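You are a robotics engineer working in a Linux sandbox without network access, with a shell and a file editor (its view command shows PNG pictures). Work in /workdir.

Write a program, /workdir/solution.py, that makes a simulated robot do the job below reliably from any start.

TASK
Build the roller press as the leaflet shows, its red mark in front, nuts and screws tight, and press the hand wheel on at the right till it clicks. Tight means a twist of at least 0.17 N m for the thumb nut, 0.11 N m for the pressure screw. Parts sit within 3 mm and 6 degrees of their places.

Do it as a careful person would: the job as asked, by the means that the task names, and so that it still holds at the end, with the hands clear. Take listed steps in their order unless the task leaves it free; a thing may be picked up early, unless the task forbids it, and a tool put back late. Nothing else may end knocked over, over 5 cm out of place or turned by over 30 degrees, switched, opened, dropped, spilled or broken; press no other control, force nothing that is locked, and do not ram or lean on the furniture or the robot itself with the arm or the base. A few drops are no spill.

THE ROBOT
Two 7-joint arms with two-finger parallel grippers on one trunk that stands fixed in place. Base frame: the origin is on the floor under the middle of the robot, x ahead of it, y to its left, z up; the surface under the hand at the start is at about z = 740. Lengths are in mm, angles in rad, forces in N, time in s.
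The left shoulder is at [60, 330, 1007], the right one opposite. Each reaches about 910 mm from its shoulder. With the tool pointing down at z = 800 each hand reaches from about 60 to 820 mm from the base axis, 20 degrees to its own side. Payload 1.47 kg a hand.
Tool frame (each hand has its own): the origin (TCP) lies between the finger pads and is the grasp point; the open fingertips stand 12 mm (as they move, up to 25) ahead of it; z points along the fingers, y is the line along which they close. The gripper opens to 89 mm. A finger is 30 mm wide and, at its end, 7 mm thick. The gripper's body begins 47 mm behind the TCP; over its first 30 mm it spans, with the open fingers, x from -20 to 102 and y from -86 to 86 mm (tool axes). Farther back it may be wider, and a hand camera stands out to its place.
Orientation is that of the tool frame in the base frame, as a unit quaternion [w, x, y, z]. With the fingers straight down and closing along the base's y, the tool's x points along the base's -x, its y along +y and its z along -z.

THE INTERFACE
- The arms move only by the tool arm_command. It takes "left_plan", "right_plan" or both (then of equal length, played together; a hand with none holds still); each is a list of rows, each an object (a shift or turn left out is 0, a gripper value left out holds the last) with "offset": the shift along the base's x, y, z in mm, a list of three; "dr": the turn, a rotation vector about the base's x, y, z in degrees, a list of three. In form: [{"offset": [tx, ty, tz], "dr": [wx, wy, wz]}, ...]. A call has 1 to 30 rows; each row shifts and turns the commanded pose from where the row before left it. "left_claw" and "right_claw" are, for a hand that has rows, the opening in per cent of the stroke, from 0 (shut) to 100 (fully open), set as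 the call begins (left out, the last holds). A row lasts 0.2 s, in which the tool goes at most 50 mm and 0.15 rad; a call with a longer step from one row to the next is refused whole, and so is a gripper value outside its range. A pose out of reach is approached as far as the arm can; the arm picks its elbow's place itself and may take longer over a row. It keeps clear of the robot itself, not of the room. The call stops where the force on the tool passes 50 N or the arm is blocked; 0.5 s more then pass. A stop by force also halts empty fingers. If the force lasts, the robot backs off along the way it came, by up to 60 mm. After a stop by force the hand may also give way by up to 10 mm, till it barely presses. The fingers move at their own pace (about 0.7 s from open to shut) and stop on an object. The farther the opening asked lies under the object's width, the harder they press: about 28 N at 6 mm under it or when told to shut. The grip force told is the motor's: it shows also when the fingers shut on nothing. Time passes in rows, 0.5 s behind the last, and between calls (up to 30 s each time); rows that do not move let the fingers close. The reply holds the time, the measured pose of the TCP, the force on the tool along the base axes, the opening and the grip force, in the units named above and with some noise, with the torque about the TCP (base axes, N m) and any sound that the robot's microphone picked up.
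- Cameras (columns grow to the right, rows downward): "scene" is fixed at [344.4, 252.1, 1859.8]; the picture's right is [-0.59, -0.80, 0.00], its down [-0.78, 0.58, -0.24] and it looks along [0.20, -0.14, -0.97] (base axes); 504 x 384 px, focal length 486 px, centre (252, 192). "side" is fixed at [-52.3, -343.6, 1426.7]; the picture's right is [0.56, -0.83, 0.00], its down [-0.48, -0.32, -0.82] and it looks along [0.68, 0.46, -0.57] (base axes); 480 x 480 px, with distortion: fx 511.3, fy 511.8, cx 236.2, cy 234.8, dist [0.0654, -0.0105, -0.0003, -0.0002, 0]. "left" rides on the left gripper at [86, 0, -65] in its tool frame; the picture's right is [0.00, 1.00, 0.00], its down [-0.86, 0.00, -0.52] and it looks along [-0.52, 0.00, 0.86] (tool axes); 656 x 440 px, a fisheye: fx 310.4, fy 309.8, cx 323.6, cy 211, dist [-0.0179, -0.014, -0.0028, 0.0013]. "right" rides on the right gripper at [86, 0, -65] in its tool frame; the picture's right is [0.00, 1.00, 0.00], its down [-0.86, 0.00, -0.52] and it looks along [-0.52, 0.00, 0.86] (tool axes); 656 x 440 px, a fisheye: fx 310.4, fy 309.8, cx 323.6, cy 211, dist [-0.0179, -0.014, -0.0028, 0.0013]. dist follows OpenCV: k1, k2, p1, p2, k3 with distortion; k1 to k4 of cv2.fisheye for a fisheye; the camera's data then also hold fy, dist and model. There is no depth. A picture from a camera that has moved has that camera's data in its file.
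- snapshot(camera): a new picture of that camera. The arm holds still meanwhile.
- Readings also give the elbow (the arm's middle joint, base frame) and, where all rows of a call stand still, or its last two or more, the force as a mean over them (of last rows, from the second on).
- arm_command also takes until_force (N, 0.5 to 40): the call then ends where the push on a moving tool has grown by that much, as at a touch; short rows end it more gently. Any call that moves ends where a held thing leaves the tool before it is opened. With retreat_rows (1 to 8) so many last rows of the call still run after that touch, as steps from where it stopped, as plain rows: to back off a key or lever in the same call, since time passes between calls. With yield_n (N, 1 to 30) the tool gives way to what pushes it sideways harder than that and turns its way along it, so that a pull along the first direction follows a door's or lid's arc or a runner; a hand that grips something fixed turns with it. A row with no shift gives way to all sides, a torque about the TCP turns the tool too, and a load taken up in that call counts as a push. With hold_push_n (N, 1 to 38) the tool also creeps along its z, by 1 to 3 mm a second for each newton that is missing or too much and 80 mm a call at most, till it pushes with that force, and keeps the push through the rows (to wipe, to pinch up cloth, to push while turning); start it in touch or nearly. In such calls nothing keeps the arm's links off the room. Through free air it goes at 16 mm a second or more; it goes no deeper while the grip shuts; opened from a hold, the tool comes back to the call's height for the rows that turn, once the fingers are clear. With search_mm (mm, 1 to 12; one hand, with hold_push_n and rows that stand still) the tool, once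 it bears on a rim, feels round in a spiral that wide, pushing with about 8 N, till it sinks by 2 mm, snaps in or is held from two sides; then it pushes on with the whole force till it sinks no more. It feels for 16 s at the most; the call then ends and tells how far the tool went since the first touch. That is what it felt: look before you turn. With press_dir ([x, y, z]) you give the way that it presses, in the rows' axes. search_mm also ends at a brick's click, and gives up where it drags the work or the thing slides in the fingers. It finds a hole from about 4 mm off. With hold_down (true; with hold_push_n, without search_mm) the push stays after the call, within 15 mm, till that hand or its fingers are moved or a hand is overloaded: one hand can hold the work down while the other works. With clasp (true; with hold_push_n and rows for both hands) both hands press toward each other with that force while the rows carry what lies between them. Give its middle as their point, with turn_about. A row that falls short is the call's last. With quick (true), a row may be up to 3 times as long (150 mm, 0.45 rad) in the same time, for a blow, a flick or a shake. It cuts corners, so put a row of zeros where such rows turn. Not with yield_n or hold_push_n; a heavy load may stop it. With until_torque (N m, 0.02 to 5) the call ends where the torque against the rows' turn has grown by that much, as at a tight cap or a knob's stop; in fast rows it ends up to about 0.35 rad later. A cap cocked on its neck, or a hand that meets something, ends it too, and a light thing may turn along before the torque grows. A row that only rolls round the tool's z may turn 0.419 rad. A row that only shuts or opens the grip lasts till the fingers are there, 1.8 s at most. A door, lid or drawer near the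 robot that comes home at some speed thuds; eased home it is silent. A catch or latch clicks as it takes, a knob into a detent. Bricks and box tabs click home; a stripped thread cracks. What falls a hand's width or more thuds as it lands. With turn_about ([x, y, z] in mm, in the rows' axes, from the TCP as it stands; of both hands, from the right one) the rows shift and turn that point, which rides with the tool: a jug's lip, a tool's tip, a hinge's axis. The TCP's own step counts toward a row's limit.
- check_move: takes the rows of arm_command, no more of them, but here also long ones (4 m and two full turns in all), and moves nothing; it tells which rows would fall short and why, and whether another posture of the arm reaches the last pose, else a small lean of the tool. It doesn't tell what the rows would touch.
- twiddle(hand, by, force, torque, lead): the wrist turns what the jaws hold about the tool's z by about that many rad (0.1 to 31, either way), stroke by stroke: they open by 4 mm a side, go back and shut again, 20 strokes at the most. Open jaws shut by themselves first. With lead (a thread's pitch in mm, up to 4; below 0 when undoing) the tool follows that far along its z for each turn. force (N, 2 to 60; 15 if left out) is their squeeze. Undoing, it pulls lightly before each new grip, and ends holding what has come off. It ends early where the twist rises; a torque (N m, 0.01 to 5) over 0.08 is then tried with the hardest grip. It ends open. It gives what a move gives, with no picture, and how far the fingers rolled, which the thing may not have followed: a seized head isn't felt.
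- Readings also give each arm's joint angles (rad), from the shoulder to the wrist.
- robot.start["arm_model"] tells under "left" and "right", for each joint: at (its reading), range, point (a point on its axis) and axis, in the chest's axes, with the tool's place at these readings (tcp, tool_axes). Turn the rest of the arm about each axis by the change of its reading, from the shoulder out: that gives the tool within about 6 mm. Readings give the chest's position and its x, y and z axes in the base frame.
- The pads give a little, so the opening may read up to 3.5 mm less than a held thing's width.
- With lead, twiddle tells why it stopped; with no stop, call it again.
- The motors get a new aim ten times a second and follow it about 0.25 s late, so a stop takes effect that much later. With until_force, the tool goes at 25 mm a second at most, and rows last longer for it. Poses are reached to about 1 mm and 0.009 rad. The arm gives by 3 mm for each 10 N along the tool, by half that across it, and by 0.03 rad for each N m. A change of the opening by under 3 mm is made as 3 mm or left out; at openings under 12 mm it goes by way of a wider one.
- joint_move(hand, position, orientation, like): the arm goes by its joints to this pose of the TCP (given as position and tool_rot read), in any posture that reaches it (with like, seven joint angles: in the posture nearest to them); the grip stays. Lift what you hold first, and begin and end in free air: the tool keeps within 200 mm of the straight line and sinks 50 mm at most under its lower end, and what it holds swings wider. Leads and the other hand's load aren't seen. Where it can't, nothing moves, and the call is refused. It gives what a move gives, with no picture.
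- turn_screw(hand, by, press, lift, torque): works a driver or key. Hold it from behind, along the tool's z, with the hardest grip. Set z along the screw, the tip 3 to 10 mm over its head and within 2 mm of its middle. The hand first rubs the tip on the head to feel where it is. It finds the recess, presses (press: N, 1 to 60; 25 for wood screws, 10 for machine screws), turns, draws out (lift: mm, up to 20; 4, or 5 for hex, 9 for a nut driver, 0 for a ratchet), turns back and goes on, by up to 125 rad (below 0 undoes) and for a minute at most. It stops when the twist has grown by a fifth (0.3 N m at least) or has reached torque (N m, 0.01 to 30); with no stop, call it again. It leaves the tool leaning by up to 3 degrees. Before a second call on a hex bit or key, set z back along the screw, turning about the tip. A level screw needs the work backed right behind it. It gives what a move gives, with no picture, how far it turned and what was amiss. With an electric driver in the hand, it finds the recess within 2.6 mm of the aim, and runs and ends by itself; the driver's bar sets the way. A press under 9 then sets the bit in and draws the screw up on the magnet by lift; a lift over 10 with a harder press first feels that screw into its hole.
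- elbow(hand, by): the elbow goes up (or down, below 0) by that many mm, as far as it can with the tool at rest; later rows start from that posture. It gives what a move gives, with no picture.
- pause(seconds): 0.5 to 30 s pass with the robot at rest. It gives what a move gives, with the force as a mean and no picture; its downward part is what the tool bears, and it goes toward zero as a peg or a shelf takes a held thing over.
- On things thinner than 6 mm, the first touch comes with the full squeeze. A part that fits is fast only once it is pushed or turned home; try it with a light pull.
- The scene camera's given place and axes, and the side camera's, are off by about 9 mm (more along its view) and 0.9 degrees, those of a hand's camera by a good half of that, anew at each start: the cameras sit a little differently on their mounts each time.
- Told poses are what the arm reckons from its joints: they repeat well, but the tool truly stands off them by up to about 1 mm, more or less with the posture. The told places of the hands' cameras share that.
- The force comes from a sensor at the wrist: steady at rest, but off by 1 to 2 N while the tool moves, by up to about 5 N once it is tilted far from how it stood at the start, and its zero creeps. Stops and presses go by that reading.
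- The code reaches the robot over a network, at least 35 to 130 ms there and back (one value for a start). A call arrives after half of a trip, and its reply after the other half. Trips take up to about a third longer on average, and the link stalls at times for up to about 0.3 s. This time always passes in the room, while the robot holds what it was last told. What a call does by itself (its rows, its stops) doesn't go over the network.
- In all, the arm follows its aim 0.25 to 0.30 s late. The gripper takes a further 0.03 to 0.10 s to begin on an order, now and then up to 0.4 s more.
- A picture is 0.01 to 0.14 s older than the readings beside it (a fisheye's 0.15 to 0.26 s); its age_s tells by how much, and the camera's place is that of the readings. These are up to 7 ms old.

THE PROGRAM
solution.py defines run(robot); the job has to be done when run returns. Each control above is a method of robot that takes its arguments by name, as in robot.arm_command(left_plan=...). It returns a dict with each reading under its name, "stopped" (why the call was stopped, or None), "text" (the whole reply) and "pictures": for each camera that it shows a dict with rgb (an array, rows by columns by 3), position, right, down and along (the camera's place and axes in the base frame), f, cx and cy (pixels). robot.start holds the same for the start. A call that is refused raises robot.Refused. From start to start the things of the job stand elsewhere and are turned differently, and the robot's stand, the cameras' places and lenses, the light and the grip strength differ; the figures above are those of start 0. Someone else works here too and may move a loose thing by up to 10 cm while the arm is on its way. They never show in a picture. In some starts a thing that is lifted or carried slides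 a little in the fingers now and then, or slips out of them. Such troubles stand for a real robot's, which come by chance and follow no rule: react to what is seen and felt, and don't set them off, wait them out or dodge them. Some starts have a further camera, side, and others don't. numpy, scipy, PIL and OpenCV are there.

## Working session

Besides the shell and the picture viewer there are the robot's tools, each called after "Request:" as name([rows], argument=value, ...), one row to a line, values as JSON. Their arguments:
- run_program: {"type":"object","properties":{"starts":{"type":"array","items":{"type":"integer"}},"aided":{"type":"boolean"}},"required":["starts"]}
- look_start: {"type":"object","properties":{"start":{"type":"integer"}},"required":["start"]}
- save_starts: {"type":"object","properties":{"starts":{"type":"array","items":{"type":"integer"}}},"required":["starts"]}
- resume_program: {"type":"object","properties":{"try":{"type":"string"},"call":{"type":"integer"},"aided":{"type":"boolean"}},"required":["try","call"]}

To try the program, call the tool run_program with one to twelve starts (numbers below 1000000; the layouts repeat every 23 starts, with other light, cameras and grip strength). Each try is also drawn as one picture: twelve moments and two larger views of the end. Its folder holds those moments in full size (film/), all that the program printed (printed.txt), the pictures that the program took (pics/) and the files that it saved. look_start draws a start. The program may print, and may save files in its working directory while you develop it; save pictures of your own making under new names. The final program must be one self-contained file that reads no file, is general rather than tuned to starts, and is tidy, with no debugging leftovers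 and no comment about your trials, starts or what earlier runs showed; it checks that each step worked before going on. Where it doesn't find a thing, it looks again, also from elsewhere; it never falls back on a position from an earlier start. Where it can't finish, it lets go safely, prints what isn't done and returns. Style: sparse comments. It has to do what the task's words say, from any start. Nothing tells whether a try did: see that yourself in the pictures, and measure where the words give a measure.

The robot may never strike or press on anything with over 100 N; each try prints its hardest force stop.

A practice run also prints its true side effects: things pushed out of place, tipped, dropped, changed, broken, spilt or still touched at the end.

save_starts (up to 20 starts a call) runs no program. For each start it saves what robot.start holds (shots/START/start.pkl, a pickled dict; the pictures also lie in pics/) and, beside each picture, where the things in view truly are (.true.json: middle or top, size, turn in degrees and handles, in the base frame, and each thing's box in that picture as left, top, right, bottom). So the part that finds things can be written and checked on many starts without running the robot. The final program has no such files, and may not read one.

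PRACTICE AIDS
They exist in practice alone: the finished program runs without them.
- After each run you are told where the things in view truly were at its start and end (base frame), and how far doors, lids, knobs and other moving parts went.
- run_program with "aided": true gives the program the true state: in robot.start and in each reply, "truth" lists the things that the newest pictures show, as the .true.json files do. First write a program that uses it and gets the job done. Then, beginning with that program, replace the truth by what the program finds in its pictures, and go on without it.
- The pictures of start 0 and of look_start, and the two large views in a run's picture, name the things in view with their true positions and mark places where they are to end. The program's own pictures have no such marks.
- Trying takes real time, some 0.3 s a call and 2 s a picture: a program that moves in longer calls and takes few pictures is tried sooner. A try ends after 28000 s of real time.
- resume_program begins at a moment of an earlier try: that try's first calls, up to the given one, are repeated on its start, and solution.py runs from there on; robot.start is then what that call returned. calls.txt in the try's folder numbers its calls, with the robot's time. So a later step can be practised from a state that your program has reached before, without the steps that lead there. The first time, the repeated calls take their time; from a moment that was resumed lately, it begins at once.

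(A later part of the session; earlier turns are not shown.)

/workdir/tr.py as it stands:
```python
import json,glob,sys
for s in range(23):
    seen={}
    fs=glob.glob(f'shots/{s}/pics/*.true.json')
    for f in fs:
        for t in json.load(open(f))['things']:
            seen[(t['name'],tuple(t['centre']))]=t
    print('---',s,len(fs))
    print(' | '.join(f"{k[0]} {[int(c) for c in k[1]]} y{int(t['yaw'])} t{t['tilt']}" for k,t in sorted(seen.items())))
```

```bash
cd /workdir; python3 tr.py | tail -6; cat > mont.py <<'E'
import pickle,numpy as np,cv2,sys
from PIL import Image
ims=[]
for s in range(24):
    d=pickle.load(open(f'shots/{s}/start.pkl','rb'))
    p=d['pictures']['scene']
    print(s,list(d['pictures']),p['position'],p['along'],p['f'],p['rgb'].shape, d['left_position'],d['right_position'], d['chest position'])
    # ortho at z=746
    xs=np.arange(950,350,-1.5); ys=np.arange(750,-500,-1.5)
    X,Y=np.meshgrid(xs,ys,indexing='ij')
    P=np.stack([X,Y,np.full_like(X,750)],-1)-p['position']
    z=P@p['along']
    u=p['cx']+p['f']*(P@p['right'])/z; v=p['cy']+p['f']*(P@p['down'])/z
    im=cv2.remap(p['rgb'],u.astype('f4'),v.astype('f4'),cv2.INTER_CUBIC)
    cv2.putText(im,str(s),(5,30),0,1,(255,255,0),2)
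    ims.append(im)
for k in range(4):
    g=ims[k*6:k*6+6]
    Image.fromarray(np.vstack([np.hstack(g[i:i+2]) for i in (0,2,4)])).save(f'm{k}.png')
E
python3 mont.py
```

```text
--- 20 4
bed roller [721, -63, 762] y180 t90 | brass bearing [507, 292, 758] y-157 t0 | brass bearing [522, 545, 758] y179 t0 | brass bearing [548, 419, 758] y-90 t180 | brass bearing [548, 487, 758] y-90 t180 | drive roller [786, -76, 762] y180 t90 | press base [659, 142, 809] y-90 t0 | red bridge [653, -253, 757] y-90 t0 | red bridge [653, -198, 757] y-90 t0 | side cheek [714, 277, 792] y-90 t0 | side cheek [714, 339, 792] y-90 t0 | sliding bed [733, 501, 764] y-96 t7 | thin runner [612, -63, 754] y180 t90 | thin runner [662, -63, 754] y180 t90 | thumb nut [543, -35, 753] y-90 t0 | thumb nut [544, 18, 753] y-90 t0
--- 21 4
bed roller [679, -74, 762] y180 t90 | brass bearing [488, 324, 758] y-54 t0 | brass bearing [493, 259, 758] y-78 t0 | brass bearing [507, 408, 758] y-90 t180 | brass bearing [507, 476, 758] y-90 t180 | drive roller [744, -88, 762] y180 t90 | press base [618, 131, 809] y-90 t0 | red bridge [611, -264, 757] y-90 t0 | red bridge [612, -209, 757] y-90 t0 | side cheek [674, 266, 792] y-90 t0 | side cheek [674, 328, 792] y-90 t0 | sliding bed [653, 451, 765] y-118 t0 | thin runner [570, -74, 754] y180 t90 | thin runner [620, -74, 754] y180 t90 | thumb nut [502, -46, 753] y-90 t0 | thumb nut [502, 7, 753] y-90 t0
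--- 22 4
bed roller [667, -75, 762] y-180 t90 | brass bearing [450, 556, 758] y40 t0 | brass bearing [465, 346, 758] y44 t0 | brass bearing [493, 406, 758] y-90 t180 | brass bearing [493, 474, 758] y-90 t180 | drive roller [732, -88, 762] y-180 t90 | press base [605, 130, 809] y-90 t0 | red bridge [600, -265, 757] y-90 t0 | red bridge [600, -210, 757] y-90 t0 | side cheek [660, 265, 792] y-90 t0 | side cheek [660, 327, 792] y-90 t0 | sliding bed [635, 466, 763] y149 t4 | thin runner [558, -75, 754] y-180 t90 | thin runner [608, -75, 754] y-180 t90 | thumb nut [490, -48, 753] y-90 t0 | thumb nut [490, 5, 753] y-90 t0
0 ['scene', 'right', 'left', 'side'] [ 344.4  252.1 1859.8] [ 0.1954 -0.1447 -0.97  ] 486.5 (384, 504, 3) [362.1, 148.7, 1120.6] [423.6, -186.2, 1060.8] [-0.1, -0.1, 1007.0]
1 ['scene', 'right', 'left', 'side'] [ 254.9  196.5 1845.6] [ 0.2935 -0.0195 -0.9558] 463.3 (384, 504, 3) [349.1, 177.5, 1099.5] [368.9, -131.0, 1088.0] [0.2, -0.1, 1007.0]
2 ['scene', 'right', 'left', 'side'] [ 316.6   78.5 1854.5] [ 0.281   0.0338 -0.9591] 474.3 (384, 504, 3) [372.5, 119.9, 1117.9] [358.7, -155.9, 1103.2] [-0.3, -0.1, 1006.9]
3 ['scene', 'right', 'left', 'side'] [ 649.9  150.  1892.5] [-0.0909 -0.1441 -0.9854] 325.9 (384, 504, 3) [379.5, 96.2, 1149.3] [378.3, -266.6, 1090.4] [0.1, 0.2, 1006.7]
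4 ['scene', 'right', 'left', 'side'] [ 373.5   87.4 1907.9] [ 0.2398  0.0273 -0.9704] 483.0 (384, 504, 3) [435.8, 155.7, 1060.0] [367.0, -136.4, 1086.8] [0.2, -0.0, 1007.0]
5 ['scene', 'right', 'left', 'side'] [ 398.5  -15.7 1865.7] [ 0.2094  0.0199 -0.9776] 482.4 (384, 504, 3) [383.1, 80.7, 1141.3] [402.4, -228.3, 1053.8] [0.0, -0.1, 1006.8]
6 ['scene', 'right', 'left', 'side'] [ 292.6   83.5 1881.4] [ 0.2352  0.0174 -0.9718] 450.2 (384, 504, 3) [374.2, 113.6, 1077.2] [413.1, -209.5, 1054.2] [-0.2, 0.2, 1007.3]
7 ['scene', 'right', 'left', 'side'] [ 400.1   83.8 1851. ] [ 0.1855 -0.0442 -0.9816] 467.0 (384, 504, 3) [379.3, 94.6, 1135.0] [335.8, -201.6, 1125.5] [-0.0, -0.0, 1007.0]
8 ['scene', 'right', 'left', 'side'] [ 373.2  435.2 1846.9] [ 0.1557 -0.2465 -0.9566] 398.7 (384, 504, 3) [338.2, 198.3, 1128.6] [375.3, -112.4, 1147.0] [-0.1, -0.1, 1007.1]
9 ['scene', 'right', 'left', 'side'] [ 339.5  114.  1870.6] [ 0.2418 -0.0285 -0.9699] 467.1 (384, 504, 3) [369.7, 129.5, 1143.8] [335.9, -201.3, 1120.9] [0.1, -0.0, 1007.1]
10 ['scene', 'right', 'left', 'side'] [ 456.4   71.  1869.7] [ 0.1333  0.0327 -0.9905] 477.5 (384, 504, 3) [367.9, 134.8, 1090.7] [363.3, -146.3, 1135.6] [-0.1, 0.0, 1007.0]
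11 ['scene', 'right', 'left', 'side'] [ 316.7   86.9 1866.7] [ 0.1984  0.0038 -0.9801] 452.9 (384, 504, 3) [378.4, 101.2, 1120.3] [343.5, -187.6, 1119.4] [0.2, 0.0, 1007.2]
12 ['scene', 'right', 'left', 'side'] [ 369.9   74.6 1880.9] [ 0.1886 -0.0063 -0.982 ] 458.1 (384, 504, 3) [360.1, 154.3, 1130.2] [400.0, -232.5, 1091.6] [0.0, -0.1, 1007.0]
13 ['scene', 'right', 'left', 'side'] [ 594.6  387.1 1791. ] [ 0.0732 -0.3539 -0.9324] 348.4 (384, 504, 3) [509.2, 85.3, 1054.8] [379.7, -264.1, 1080.6] [0.0, -0.0, 1007.0]
14 ['scene', 'right', 'left', 'side'] [ 349.5  211.  1882.8] [ 0.228  -0.0596 -0.9718] 460.6 (384, 504, 3) [401.0, 231.4, 1095.5] [354.3, -166.6, 1131.8] [-0.0, 0.1, 1007.0]
15 ['scene', 'right', 'left', 'side'] [ 334.9 -144.2 1836. ] [ 0.2752  0.1272 -0.9529] 523.3 (384, 504, 3) [383.6, 77.9, 1136.9] [385.9, -255.8, 1073.7] [0.0, -0.1, 1007.0]
16 ['scene', 'right', 'left', 'side'] [ 354.2   58.8 1852.1] [ 0.219   0.0592 -0.9739] 513.0 (384, 504, 3) [361.0, 151.3, 1094.0] [366.0, -140.0, 1133.1] [-0.0, 0.0, 1007.0]
17 ['scene', 'right', 'left', 'side'] [ 335.1   61.8 1849.3] [ 0.246  -0.032  -0.9687] 477.8 (384, 504, 3) [374.2, 115.9, 1117.4] [394.6, -241.2, 1070.2] [-0.1, -0.0, 1006.8]
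18 ['scene', 'right', 'left', 'side'] [ 350.9   61.9 1871. ] [ 0.2308  0.0419 -0.9721] 475.2 (384, 504, 3) [379.7, 96.8, 1093.0] [353.0, -168.3, 1127.2] [0.0, 0.1, 1007.0]
19 ['scene', 'right', 'left', 'side'] [ 448.3  261.7 1870.7] [ 0.1597 -0.132  -0.9783] 473.7 (384, 504, 3) [430.2, 171.1, 1051.2] [359.2, -156.9, 1143.1] [-0.1, 0.1, 1006.9]
20 ['scene', 'right', 'left', 'side'] [ 342.1  169.7 1831.4] [ 0.2841 -0.071  -0.9562] 472.6 (384, 504, 3) [419.4, 195.3, 1060.9] [421.1, -192.4, 1081.5] [-0.0, 0.1, 1006.9]
21 ['scene', 'right', 'left', 'side'] [ 391.   116.4 1847.1] [ 0.1792 -0.0212 -0.9836] 489.9 (384, 504, 3) [362.2, 148.5, 1111.4] [354.9, -166.5, 1096.5] [0.0, 0.1, 1007.0]
22 ['scene', 'right', 'left', 'side'] [ 385.1  180.5 1891.1] [ 0.1016 -0.0898 -0.9908] 419.3 (384, 504, 3) [365.0, 141.5, 1102.0] [404.5, -224.4, 1099.2] [0.0, 0.1, 1007.0]
23 ['scene', 'right', 'left', 'side'] [ 239.2  131.8 1830.9] [ 0.2932  0.0085 -0.956 ] 475.4 (384, 504, 3) [369.2, 130.5, 1081.0] [364.1, -144.4, 1105.1] [0.2, 0.0, 1006.9]
```

View /workdir/m0.png

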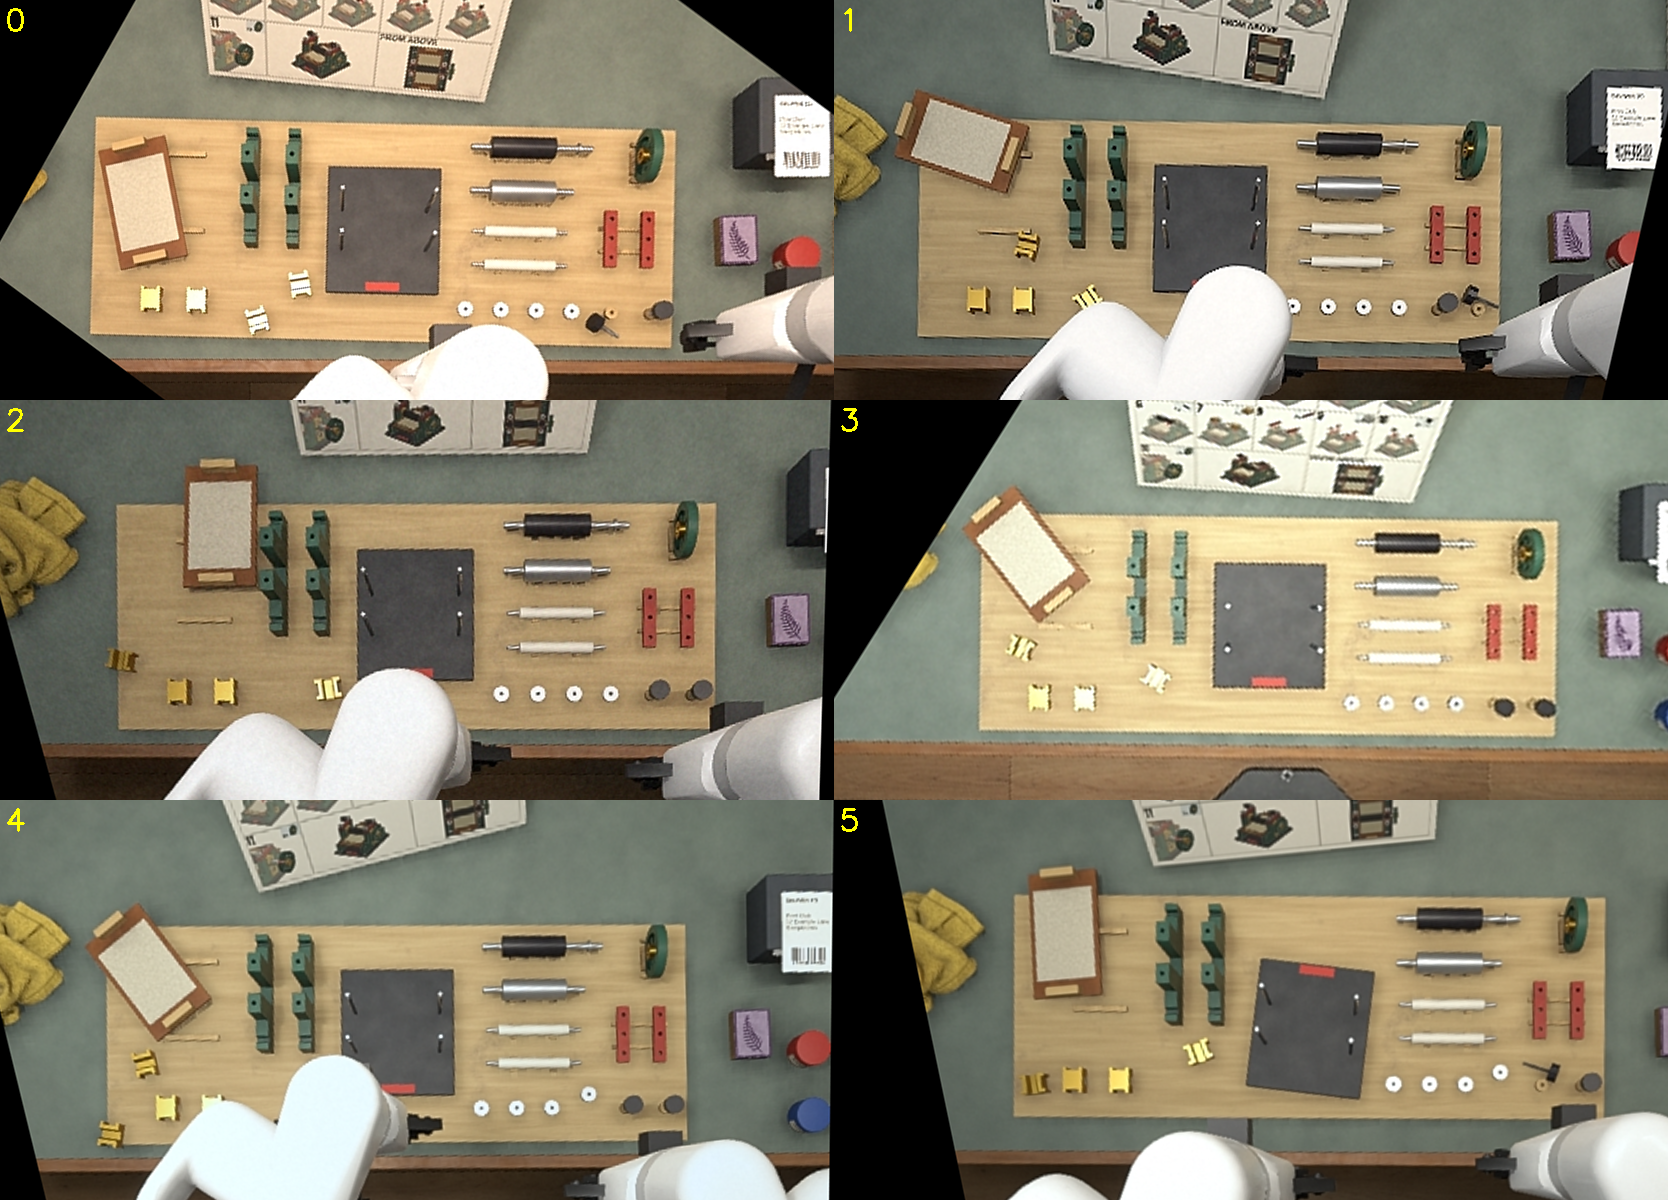

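View /workdir/m1.png

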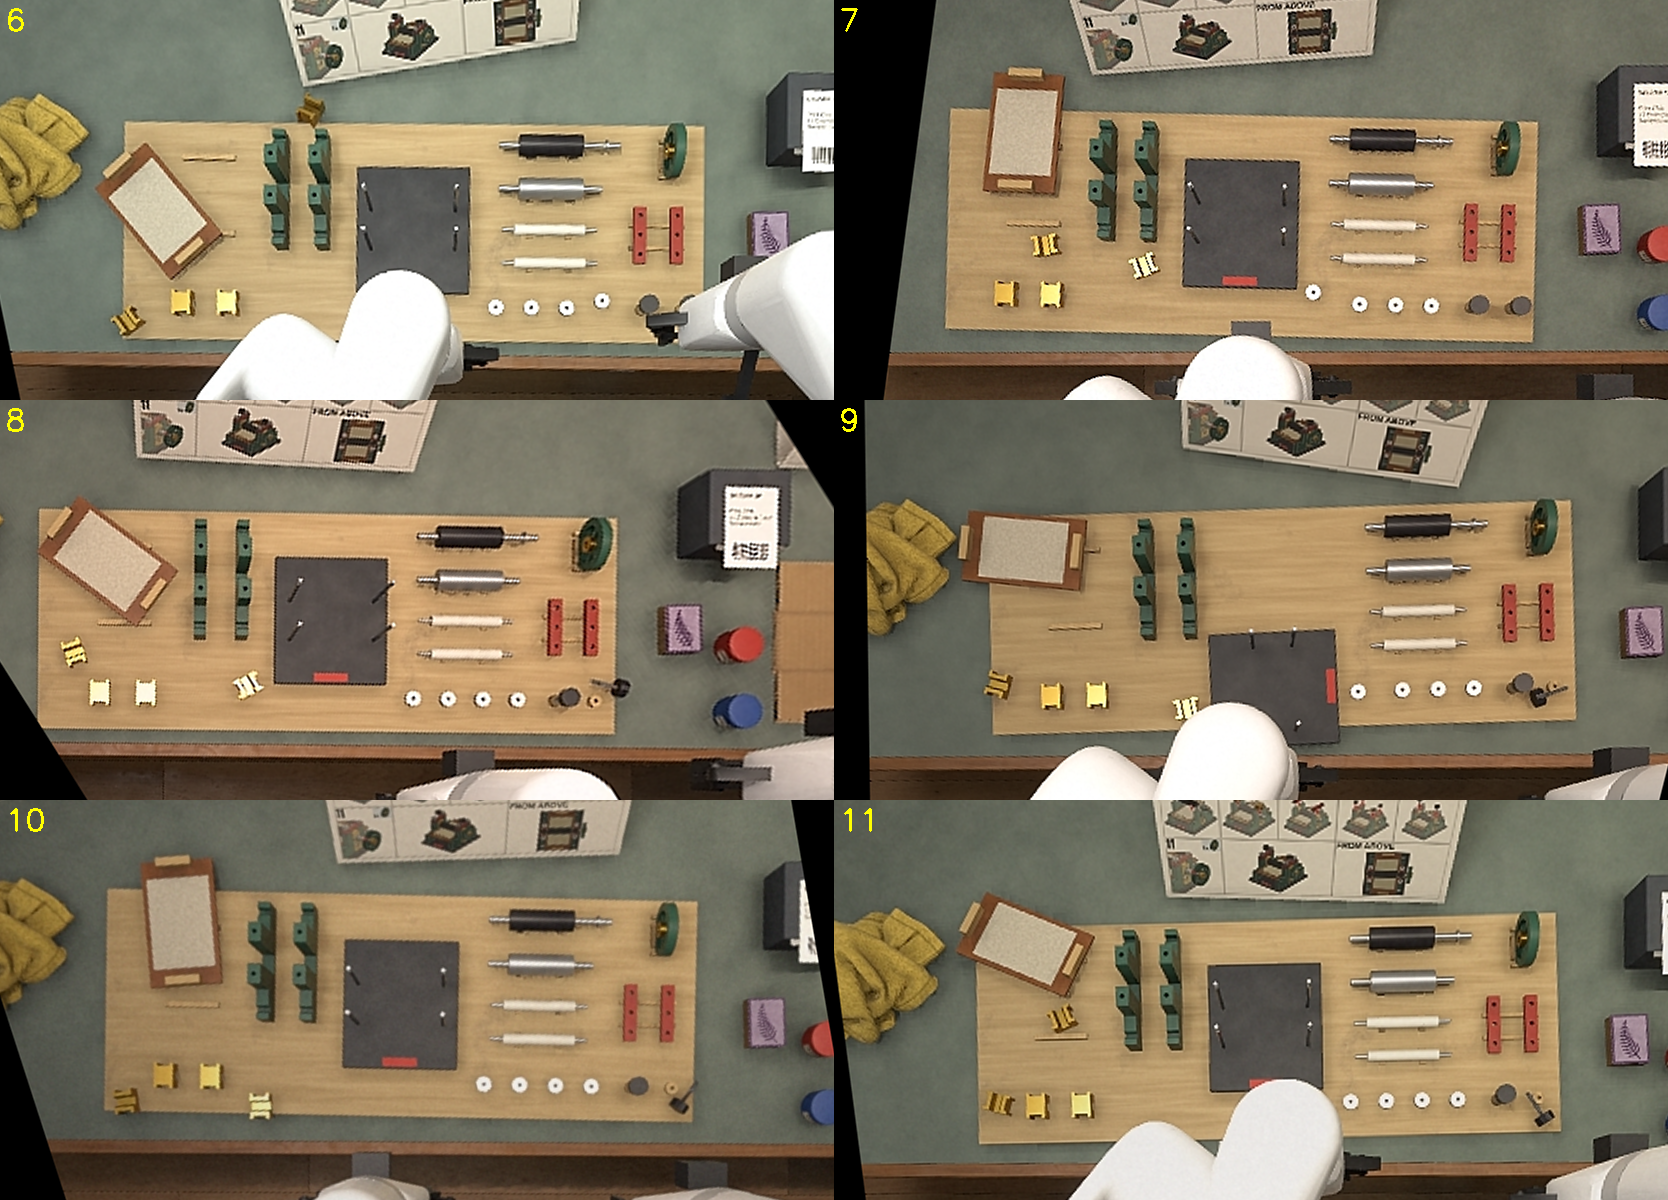

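View /workdir/m2.png

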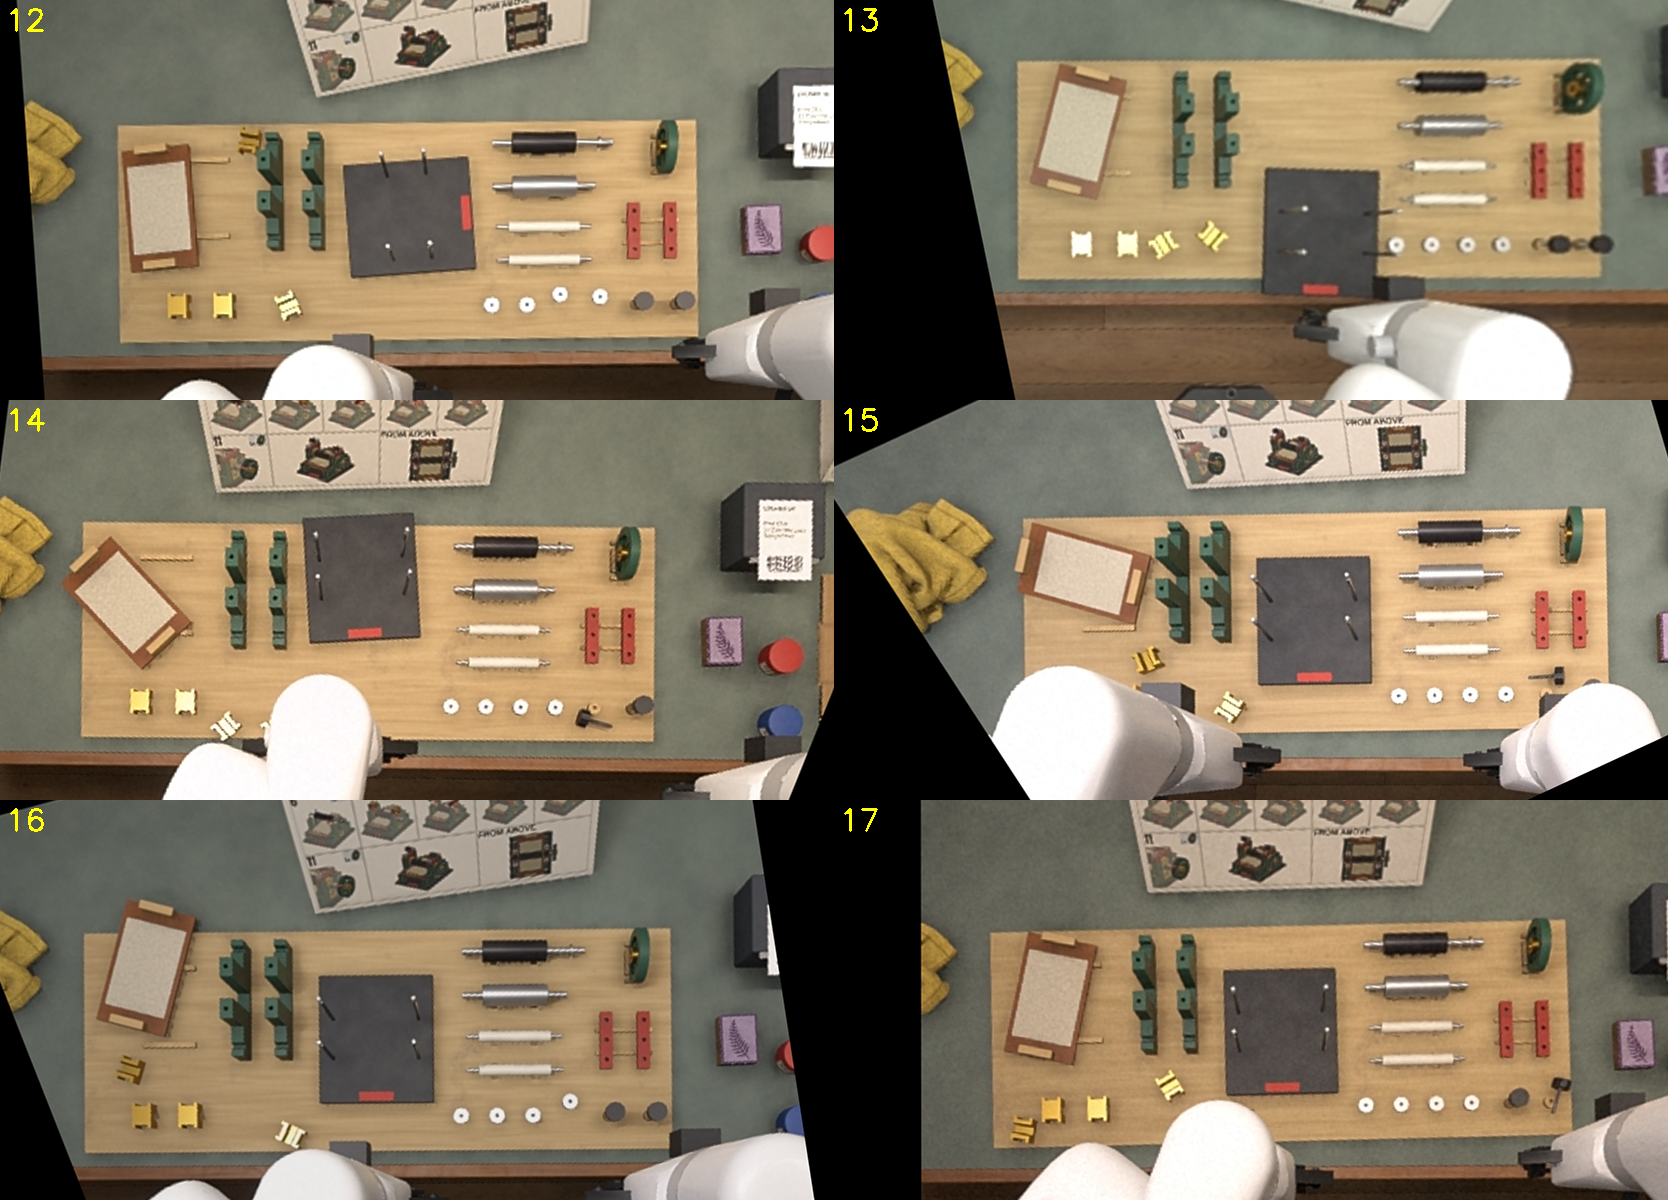

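View /workdir/m3.png

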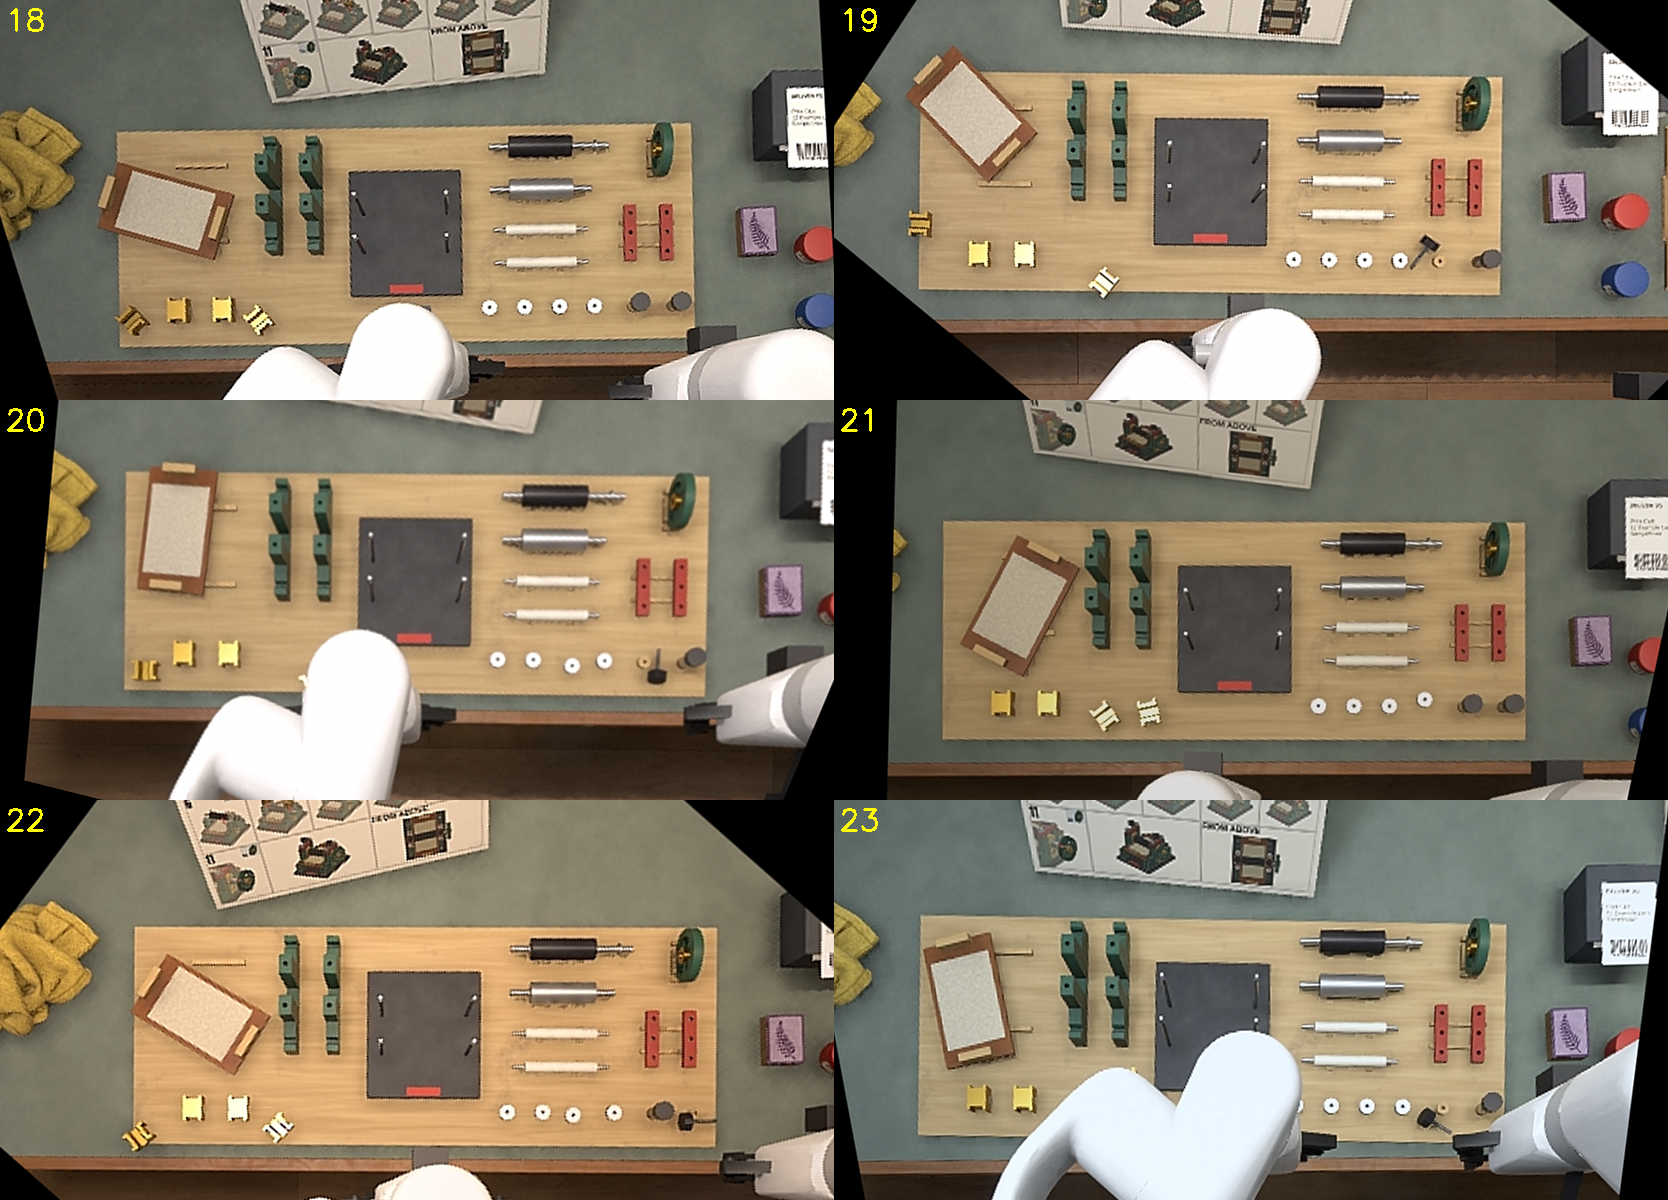

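```bash
mkdir -p /workdir/dev; cd /workdir; cat > dev/lib0.py <<'E'
import numpy as np, pickle
from scipy.spatial.transform import Rotation as Rot
DOWN=np.array([[-1.,0,0],[0,1,0],[0,0,-1]])
def rz(d): return Rot.from_euler('z',d,degrees=True).as_matrix()
def ry(d): return Rot.from_euler('y',d,degrees=True).as_matrix()
def rx(d): return Rot.from_euler('x',d,degrees=True).as_matrix()
class B:
    def __init__(s,robot):
        s.r=robot; s.last=dict(robot.start); s.shots=[]
    def pose(s,h):
        q=s.last[h+'_tool_rot']
        return np.array(s.last[h+'_position'],float), Rot.from_quat([q[1],q[2],q[3],q[0]]).as_matrix()
    def up(s,r):
        s.last.update(r); return r
    def go(s,h,p,R=None,claw=None,step=40,**k):
        p0,R0=s.pose(h)
        if R is None: R=R0
        d=np.array(p,float)-p0; w=Rot.from_matrix(R@R0.T).as_rotvec()
        n=int(max(1,np.ceil(np.linalg.norm(d)/step),np.ceil(np.linalg.norm(w)/0.14)))
        rows=[{'offset':list(d/n),'dr':list(np.degrees(w/n))} for _ in range(n)]
        while rows:
            a={h+'_plan':rows[:30]}; rows=rows[30:]
            if claw is not None: a[h+'_claw']=claw
            r=s.up(s.r.arm_command(**a,**k))
            if r['stopped']: print('STOP',r['stopped']); break
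        p1,R1=s.pose(h)
        print('go',h,np.round(p,1),'err',np.round(p1-p,1),np.round(np.degrees(Rot.from_matrix(R1@R.T).as_rotvec()),2),'t',r['time_s'],list(r.get('pictures',{})))
        return r
    def snap(s,c,tag=''):
        r=s.up(s.r.snapshot(camera=c)); p=r['pictures'][c]
        s.shots.append(dict(p,tag=tag,cam=c,pose={h:s.pose(h) for h in('left','right')},truth=r.get('truth')))
        return p
    def save(s,n='shots.pkl'): pickle.dump(s.shots,open(n,'wb'))
E
cat dev/lib0.py > solution.py; cat >> solution.py <<'E'
def run(robot):
    b=B(robot)
    print(robot.start.get('truth'))
    r=b.go('right',[400,-300,1050],DOWN)
    print(r['text'])
    R=ry(-28)@DOWN
    b.go('left',[600,220,1080],R)
    b.snap('left')
    for z,x in((1030,790),(950,745)):
        for y in (350,230,110):
            b.go('left',[x,y,z],R); b.snap('left')
    b.go('left',[600,220,1080],R)
    b.go('left',[500,220,1080],DOWN)
    print(b.last['text'])
    b.save()
E
```

```text
(no output)
```

Request:
run_program(starts=[0], aided=true)

```text
start 0: the program ran to its end; ended at 20 s after 17 calls; force stops 0; side effects: none; picture: runs/004_start0/film.png
truly, at the start (base frame, mm): press base middle [613.0, 176.0, 809.0], turned -91.0 degrees; bed roller middle [671.0, -30.0, 762.0], turned 179.0 degrees; drive roller middle [735.0, -45.0, 762.0], turned 179.0 degrees; side cheek middle [670.0, 310.0, 792.0], turned -91.0 degrees; thin runner middle [612.0, -29.0, 754.0], turned 179.0 degrees; brass bearing middle [530.0, 301.0, 758.0], turned 100.0 degrees; brass bearing middle [506.0, 454.0, 758.0], turned -91.0 degrees; red bridge middle [601.0, -164.0, 757.0], turned -91.0 degrees; side cheek middle [672.0, 372.0, 792.0], turned -91.0 degrees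; thin runner middle [562.0, -28.0, 754.0], turned 179.0 degrees; brass bearing middle [476.0, 364.0, 758.0], turned 106.0 degrees; brass bearing middle [508.0, 522.0, 758.0], turned -91.0 degrees; red bridge middle [600.0, -219.0, 757.0], turned -91.0 degrees; sliding bed middle [653.0, 538.0, 764.0], turned 101.0 degrees; thumb nut middle [495.0, 53.0, 753.0], turned -91.0 degrees; thumb nut middle [494.0, 0.0, 753.0], turned -91.0 degrees
truly, at the end (base frame, mm): press base middle [613.0, 176.0, 809.0], turned -91.0 degrees; bed roller middle [671.0, -30.0, 762.0], turned 179.0 degrees; drive roller middle [735.0, -45.0, 762.0], turned 179.0 degrees; side cheek middle [670.0, 310.0, 792.0], turned -91.0 degrees; thin runner middle [612.0, -29.0, 754.0], turned 179.0 degrees; brass bearing middle [530.0, 301.0, 758.0], turned 100.0 degrees; brass bearing middle [506.0, 454.0, 758.0], turned -91.0 degrees; red bridge middle [601.0, -164.0, 757.0], turned -91.0 degrees; side cheek middle [672.0, 372.0, 792.0], turned -91.0 degrees; thin runner middle [562.0, -28.0, 754.0], turned 179.0 degrees; brass bearing middle [476.0, 364.0, 758.0], turned 106.0 degrees; brass bearing middle [508.0, 522.0, 758.0], turned -91.0 degrees; red bridge middle [600.0, -219.0, 757.0], turned -91.0 degrees; sliding bed middle [653.0, 538.0, 764.0], turned 101.0 degrees; thumb nut middle [495.0, 53.0, 753.0], turned -91.0 degrees; thumb nut middle [494.0, 0.0, 753.0], turned -91.0 degrees
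-91.0, 'tilt': 0, 'foot_top_z': [746.0, 760.0]}, {'name': 'thumb nut', 'centre': [494.0, 0.0, 753.0], 'size': [22.0, 22.0, 14.0], 'yaw': -91.0, 'tilt': 0, 'foot_top_z': [746.0, 760.0]}]
go right [ 400 -300 1050] err [-0.5 -0.2 -0.1] [ 0.   -0.11  0.11] t 1.5 []
time_s: 1.5
left_position: [362.2, 148.2, 1120.6]
left_tool_rot: [-0.001, 0.0, 1.0, 0.0]
left_contact_force: [0.2, -0.1, 0.0]
left_moment: [0.02, 0.03, 0.0]
left_width: 88.7
left_finger_force: 0.0
left_joint angles: [1.152, -0.464, -0.449, 1.991, -0.195, 1.576, -2.396]
left_elbow: [44.9, 419.9, 1289.9]
right_position: [399.5, -300.2, 1049.9]
right_tool_rot: [0.001, -0.001, 1.0, 0.0]
right_contact_force: [-0.1, 0.3, -0.7]
right_moment: [-0.03, -0.02, 0.0]
right_width: 88.7
right_finger_force: 0.0
right_joint angles: [1.227, -0.784, -0.794, 2.217, -0.529, 1.538, -2.524]
right_elbow: [34.2, -512.9, 1241.1]
right joints allow a turn about the tool's z of: [6.283, -1.396]
chest position: [-0.0, -0.1, 1007.0]
chest axes: [[1.0, -0.0001, -0.0001], [0.0001, 1.0, 0.0], [0.0001, 0.0, 1.0]]
go left [ 600  220 1080] err [ 0.3  0.9 -0.5] [ 0.14  0.09 -0.08] t 3.6 []
go left [ 790  350 1030] err [-0.5 -0.4  0.8] [ 0.   -0.13  0.  ] t 6.6 []
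go left [ 790  230 1030] err [ 0.4 -0.1  0.2] [ 0.08 -0.02  0.14] t 8.0 []
go left [ 790  110 1030] err [ 0.8  1.  -0.2] [ 0.   -0.13  0.  ] t 10.3 []
go left [745 350 950] err [-0.1 -1.4  0.4] [-0.06 -0.13 -0.25] t 12.6 []
go left [745 230 950] err [-0.4  0.4 -0.5] [-0.17  0.23  0.19] t 14.2 []
go left [745 110 950] err [ 0.   1.  -0.1] [-0.06 -0.02  0.22] t 16.1 []
go left [ 600  220 1080] err [ 0.2 -1.3 -0.2] [ 0.22 -0.02 -0.42] t 18.9 []
go left [ 500  220 1080] err [-0.3  0.1  0. ] [ 0.   -0.23  0.34] t 20.4 []
time_s: 20.4
left_position: [499.7, 220.1, 1080.0]
left_tool_rot: [0.002, -0.003, 1.0, 0.0]
left_contact_force: [-0.2, -0.3, -0.2]
left_moment: [0.04, -0.02, 0.0]
left_width: 88.7
left_finger_force: 0.0
left_joint angles: [-0.072, -0.096, 0.298, 1.819, 0.028, 1.41, -2.915]
left_elbow: [83.0, 316.0, 1303.0]
right_position: [399.4, -300.1, 1050.1]
right_tool_rot: [0.001, -0.001, 1.0, 0.0]
right_contact_force: [0.0, 0.0, -0.5]
right_moment: [0.0, 0.0, 0.0]
right_width: 88.7
right_finger_force: 0.0
right_joint angles: [1.225, -0.782, -0.794, 2.217, -0.527, 1.538, -2.524]
right_elbow: [33.9, -512.1, 1240.9]
left joints allow a turn about the tool's z of: [0.175, -5.934]
chest position: [-0.1, -0.1, 1007.0]
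chest axes: [[1.0, 0.0, 0.0], [0.0, 1.0, 0.0], [0.0, 0.0, 1.0]]
```

```bash
cd /workdir; ls -R runs/004_start0 | head -50; cat runs/004_start0/calls.txt | head -30; cat > dev/geo.py <<'E'
import numpy as np, cv2
def project(p,P):
    Q=np.asarray(P,float)-p['position']
    x,y,z=Q@p['right'],Q@p['down'],Q@p['along']
    if p.get('model')=='fisheye':
        r=np.hypot(x,y)+1e-9; t=np.arctan2(r,z); k=p['dist']; t2=t*t
        s=t*(1+t2*(k[0]+t2*(k[1]+t2*(k[2]+t2*k[3]))))/r
        return np.stack([p['cx']+p['f']*x*s,p['cy']+p['fy']*y*s],-1)
    x=x/z;y=y/z
    if p.get('model')=='radial':
        k=p['dist'];r2=x*x+y*y;s=1+r2*(k[0]+r2*(k[1]+r2*k[4]))
        x,y=x*s+2*k[2]*x*y+k[3]*(r2+2*x*x),y*s+k[2]*(r2+2*y*y)+2*k[3]*x*y
    return np.stack([p['cx']+p['f']*x,p['cy']+p.get('fy',p['f'])*y],-1)
def ray(p,uv):
    uv=np.asarray(uv,float)
    x=(uv[...,0]-p['cx'])/p['f'];y=(uv[...,1]-p['cy'])/p.get('fy',p['f'])
    if p.get('model')=='fisheye':
        rd=np.hypot(x,y)+1e-12;t=rd.copy();k=p['dist']
        for _ in range(20):
            t2=t*t;t=rd/(1+t2*(k[0]+t2*(k[1]+t2*(k[2]+t2*k[3]))))
        d=np.stack([x/rd*np.sin(t),y/rd*np.sin(t),np.cos(t)],-1)
    else:
        d=np.stack([x,y,np.ones_like(x)],-1); d/=np.linalg.norm(d,axis=-1,keepdims=True)
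    return d@np.array([p['right'],p['down'],p['along']])
def virt(p,look,up,f,w,h):
    look=np.array(look,float);look/=np.linalg.norm(look);r=np.cross(look,up);r/=np.linalg.norm(r);d=np.cross(look,r)
    U,V=np.meshgrid(np.arange(w)-w/2,np.arange(h)-h/2)
    P=p['position']+look*f+U[...,None]*r+V[...,None]*d
    uv=project(p,P).astype('f4')
    return cv2.remap(p['rgb'],uv[...,0],uv[...,1],cv2.INTER_CUBIC)
def ortho(p,c,z,hx,hy,res):
    xs=c[0]+hx-np.arange(int(2*hx/res))*res; ys=c[1]+hy-np.arange(int(2*hy/res))*res
    X,Y=np.meshgrid(xs,ys,indexing='ij')
    uv=project(p,np.stack([X,Y,np.full_like(X,z)],-1)).astype('f4')
    return cv2.remap(p['rgb'],uv[...,0],uv[...,1],cv2.INTER_CUBIC)
E
python3 -c "
import pickle,numpy as np
from PIL import Image
S=pickle.load(open('runs/004_start0/shots.pkl','rb'))
ims=[s['rgb'][::-1,::-1] for s in S]
Image.fromarray(np.vstack([np.hstack(ims[1:4]),np.hstack(ims[4:7])])).save('a.png')
Image.fromarray(ims[0]).resize((1312,880),Image.BICUBIC).save('b.png')
"
```

```text
runs/004_start0:
calls.txt
film
film.png
pics
printed.txt
shots.pkl
solution.py

runs/004_start0/film:
00_0s.png
01_0s.png
02_7s.png
03_7s.png
04_7s.png
05_13s.png
06_13s.png
07_19s.png
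08_19s.png
09_19s.png
10_20s.png
11_20s.png

runs/004_start0/pics:
000_left.json
000_left.png
000_right.json
000_right.png
000_scene.json
000_scene.png
000_side.json
000_side.png
003_left.json
003_left.png
006_left.json
006_left.png
008_left.json
008_left.png
010_left.json
010_left.png
013_left.json
013_left.png
015_left.json
015_left.png
017_left.json
017_left.png
1 1.5 s arm_command
2 3.6 s arm_command
3 3.7 s snapshot
4 6.6 s arm_command
5 6.7 s snapshot
6 8.0 s arm_command
7 8.2 s snapshot
8 10.3 s arm_command
9 10.5 s snapshot
10 12.6 s arm_command
11 12.7 s snapshot
12 14.2 s arm_command
13 14.4 s snapshot
14 16.1 s arm_command
15 16.2 s snapshot
16 18.9 s arm_command
17 20.4 s arm_command
```

View /workdir/a.png

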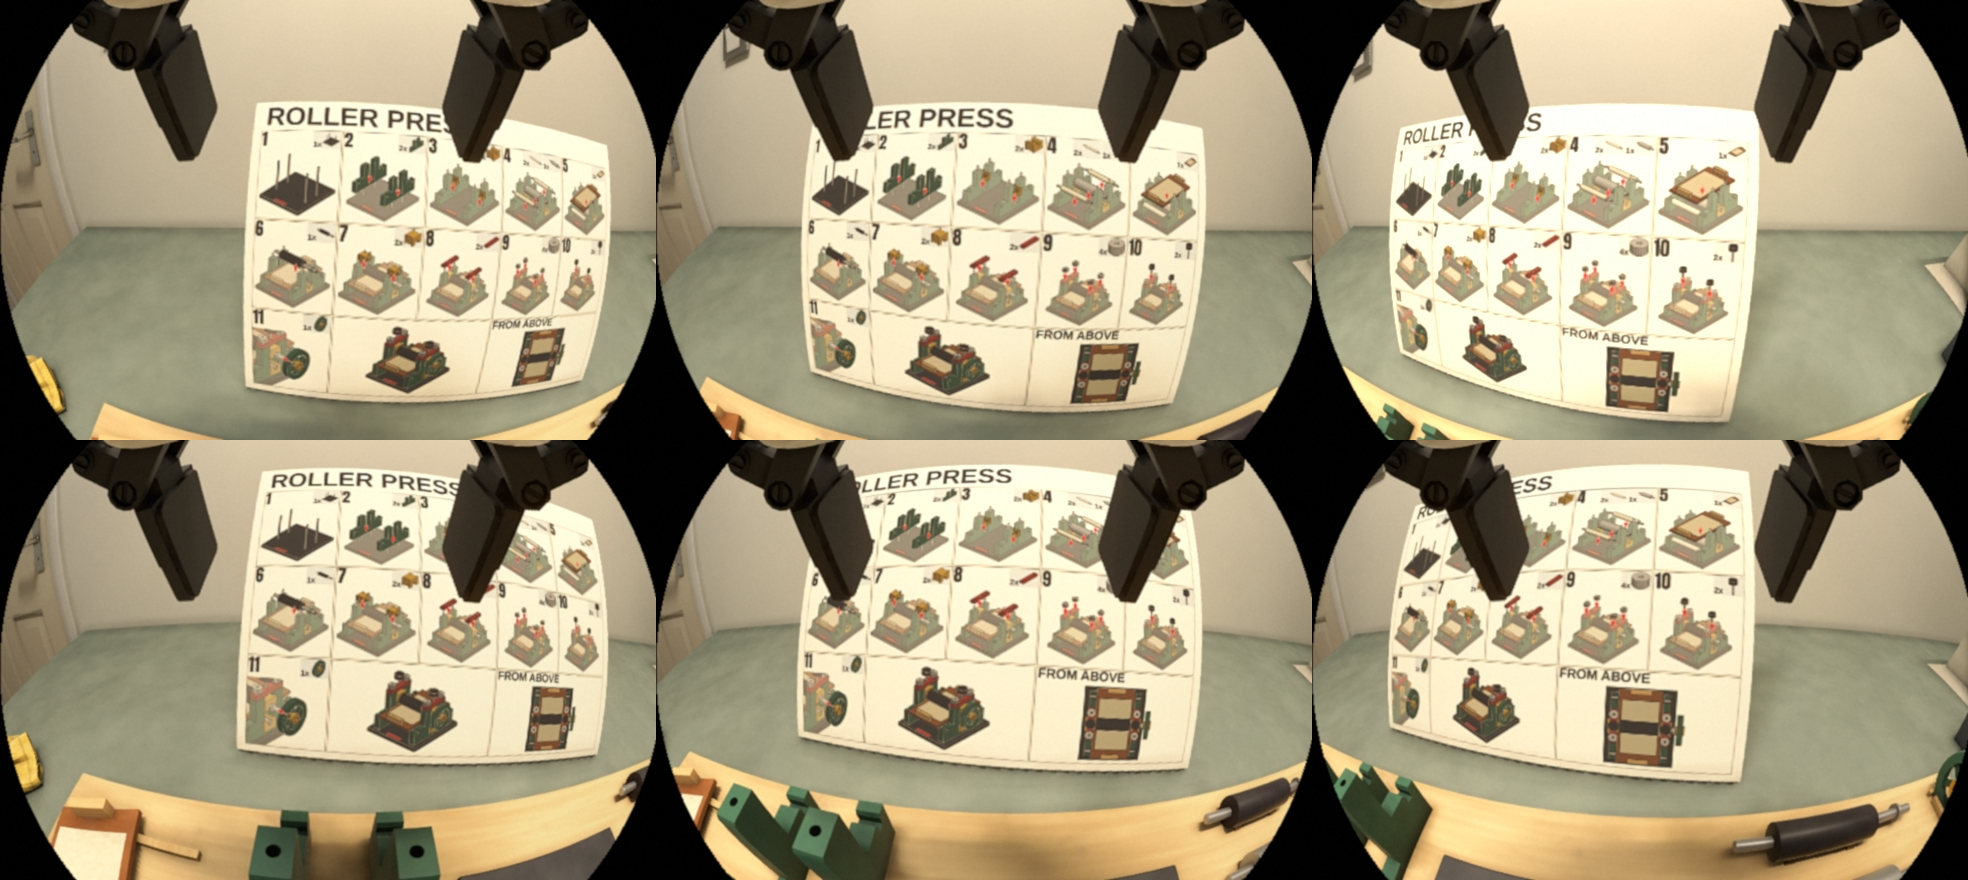

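```bash
cd /workdir; cat >> dev/geo.py <<'E'
def tri(obs):
    A=np.zeros((3,3));b=np.zeros(3)
    for p,uv in obs:
        d=ray(p,uv);M=np.eye(3)-np.outer(d,d);A+=M;b+=M@p['position']
    X=np.linalg.solve(A,b)
    return X,[np.round(project(p,X)-uv,1) for p,uv in obs]
E
python3 -c "
import sys;sys.path.insert(0,'dev')
from geo import *
import pickle
S=pickle.load(open('runs/004_start0/shots.pkl','rb'))
def o(i,u,v):
    k=i-1; u-=656*(k%3); v-=440*(k//3); return S[i],np.array([655-u,439-v])
print(tri([o(1,257,103),o(3,1401,124),o(4,262,473)]))
print(tri([o(1,246,387),o(3,1400,351),o(4,237,749),o(6,1391,728)]))
print(tri([o(1,580,379),o(3,1730,421),o(4,594,754),o(6,1740,780)]))
print(tri([o(1,607,146),o(3,1757,113),o(4,592,520),o(6,1748,472)]))
"
```

```text
(array([1005.49603829,  429.18745514, 1010.3076761 ]), [array([1.7, 2.5]), array([-0.7, -3.2]), array([-1.1,  1.4])])
(array([850.80374313, 444.89730048, 747.20108941]), [array([1.5, 2.3]), array([-0.8, -2. ]), array([-1.5,  0.9]), array([ 1. , -0.5])])
(array([810.07477556,  22.47687961, 741.31342001]), [array([0.7, 1.2]), array([0.6, 1.1]), array([-1.6,  0.1]), array([ 0.4, -2.9])])
(array([ 953.20438499,    8.70035239, 1006.85365363]), [array([0.8, 1. ]), array([-0.2, -0.6]), array([-1.2,  0.2]), array([ 0.6, -0.9])])
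```

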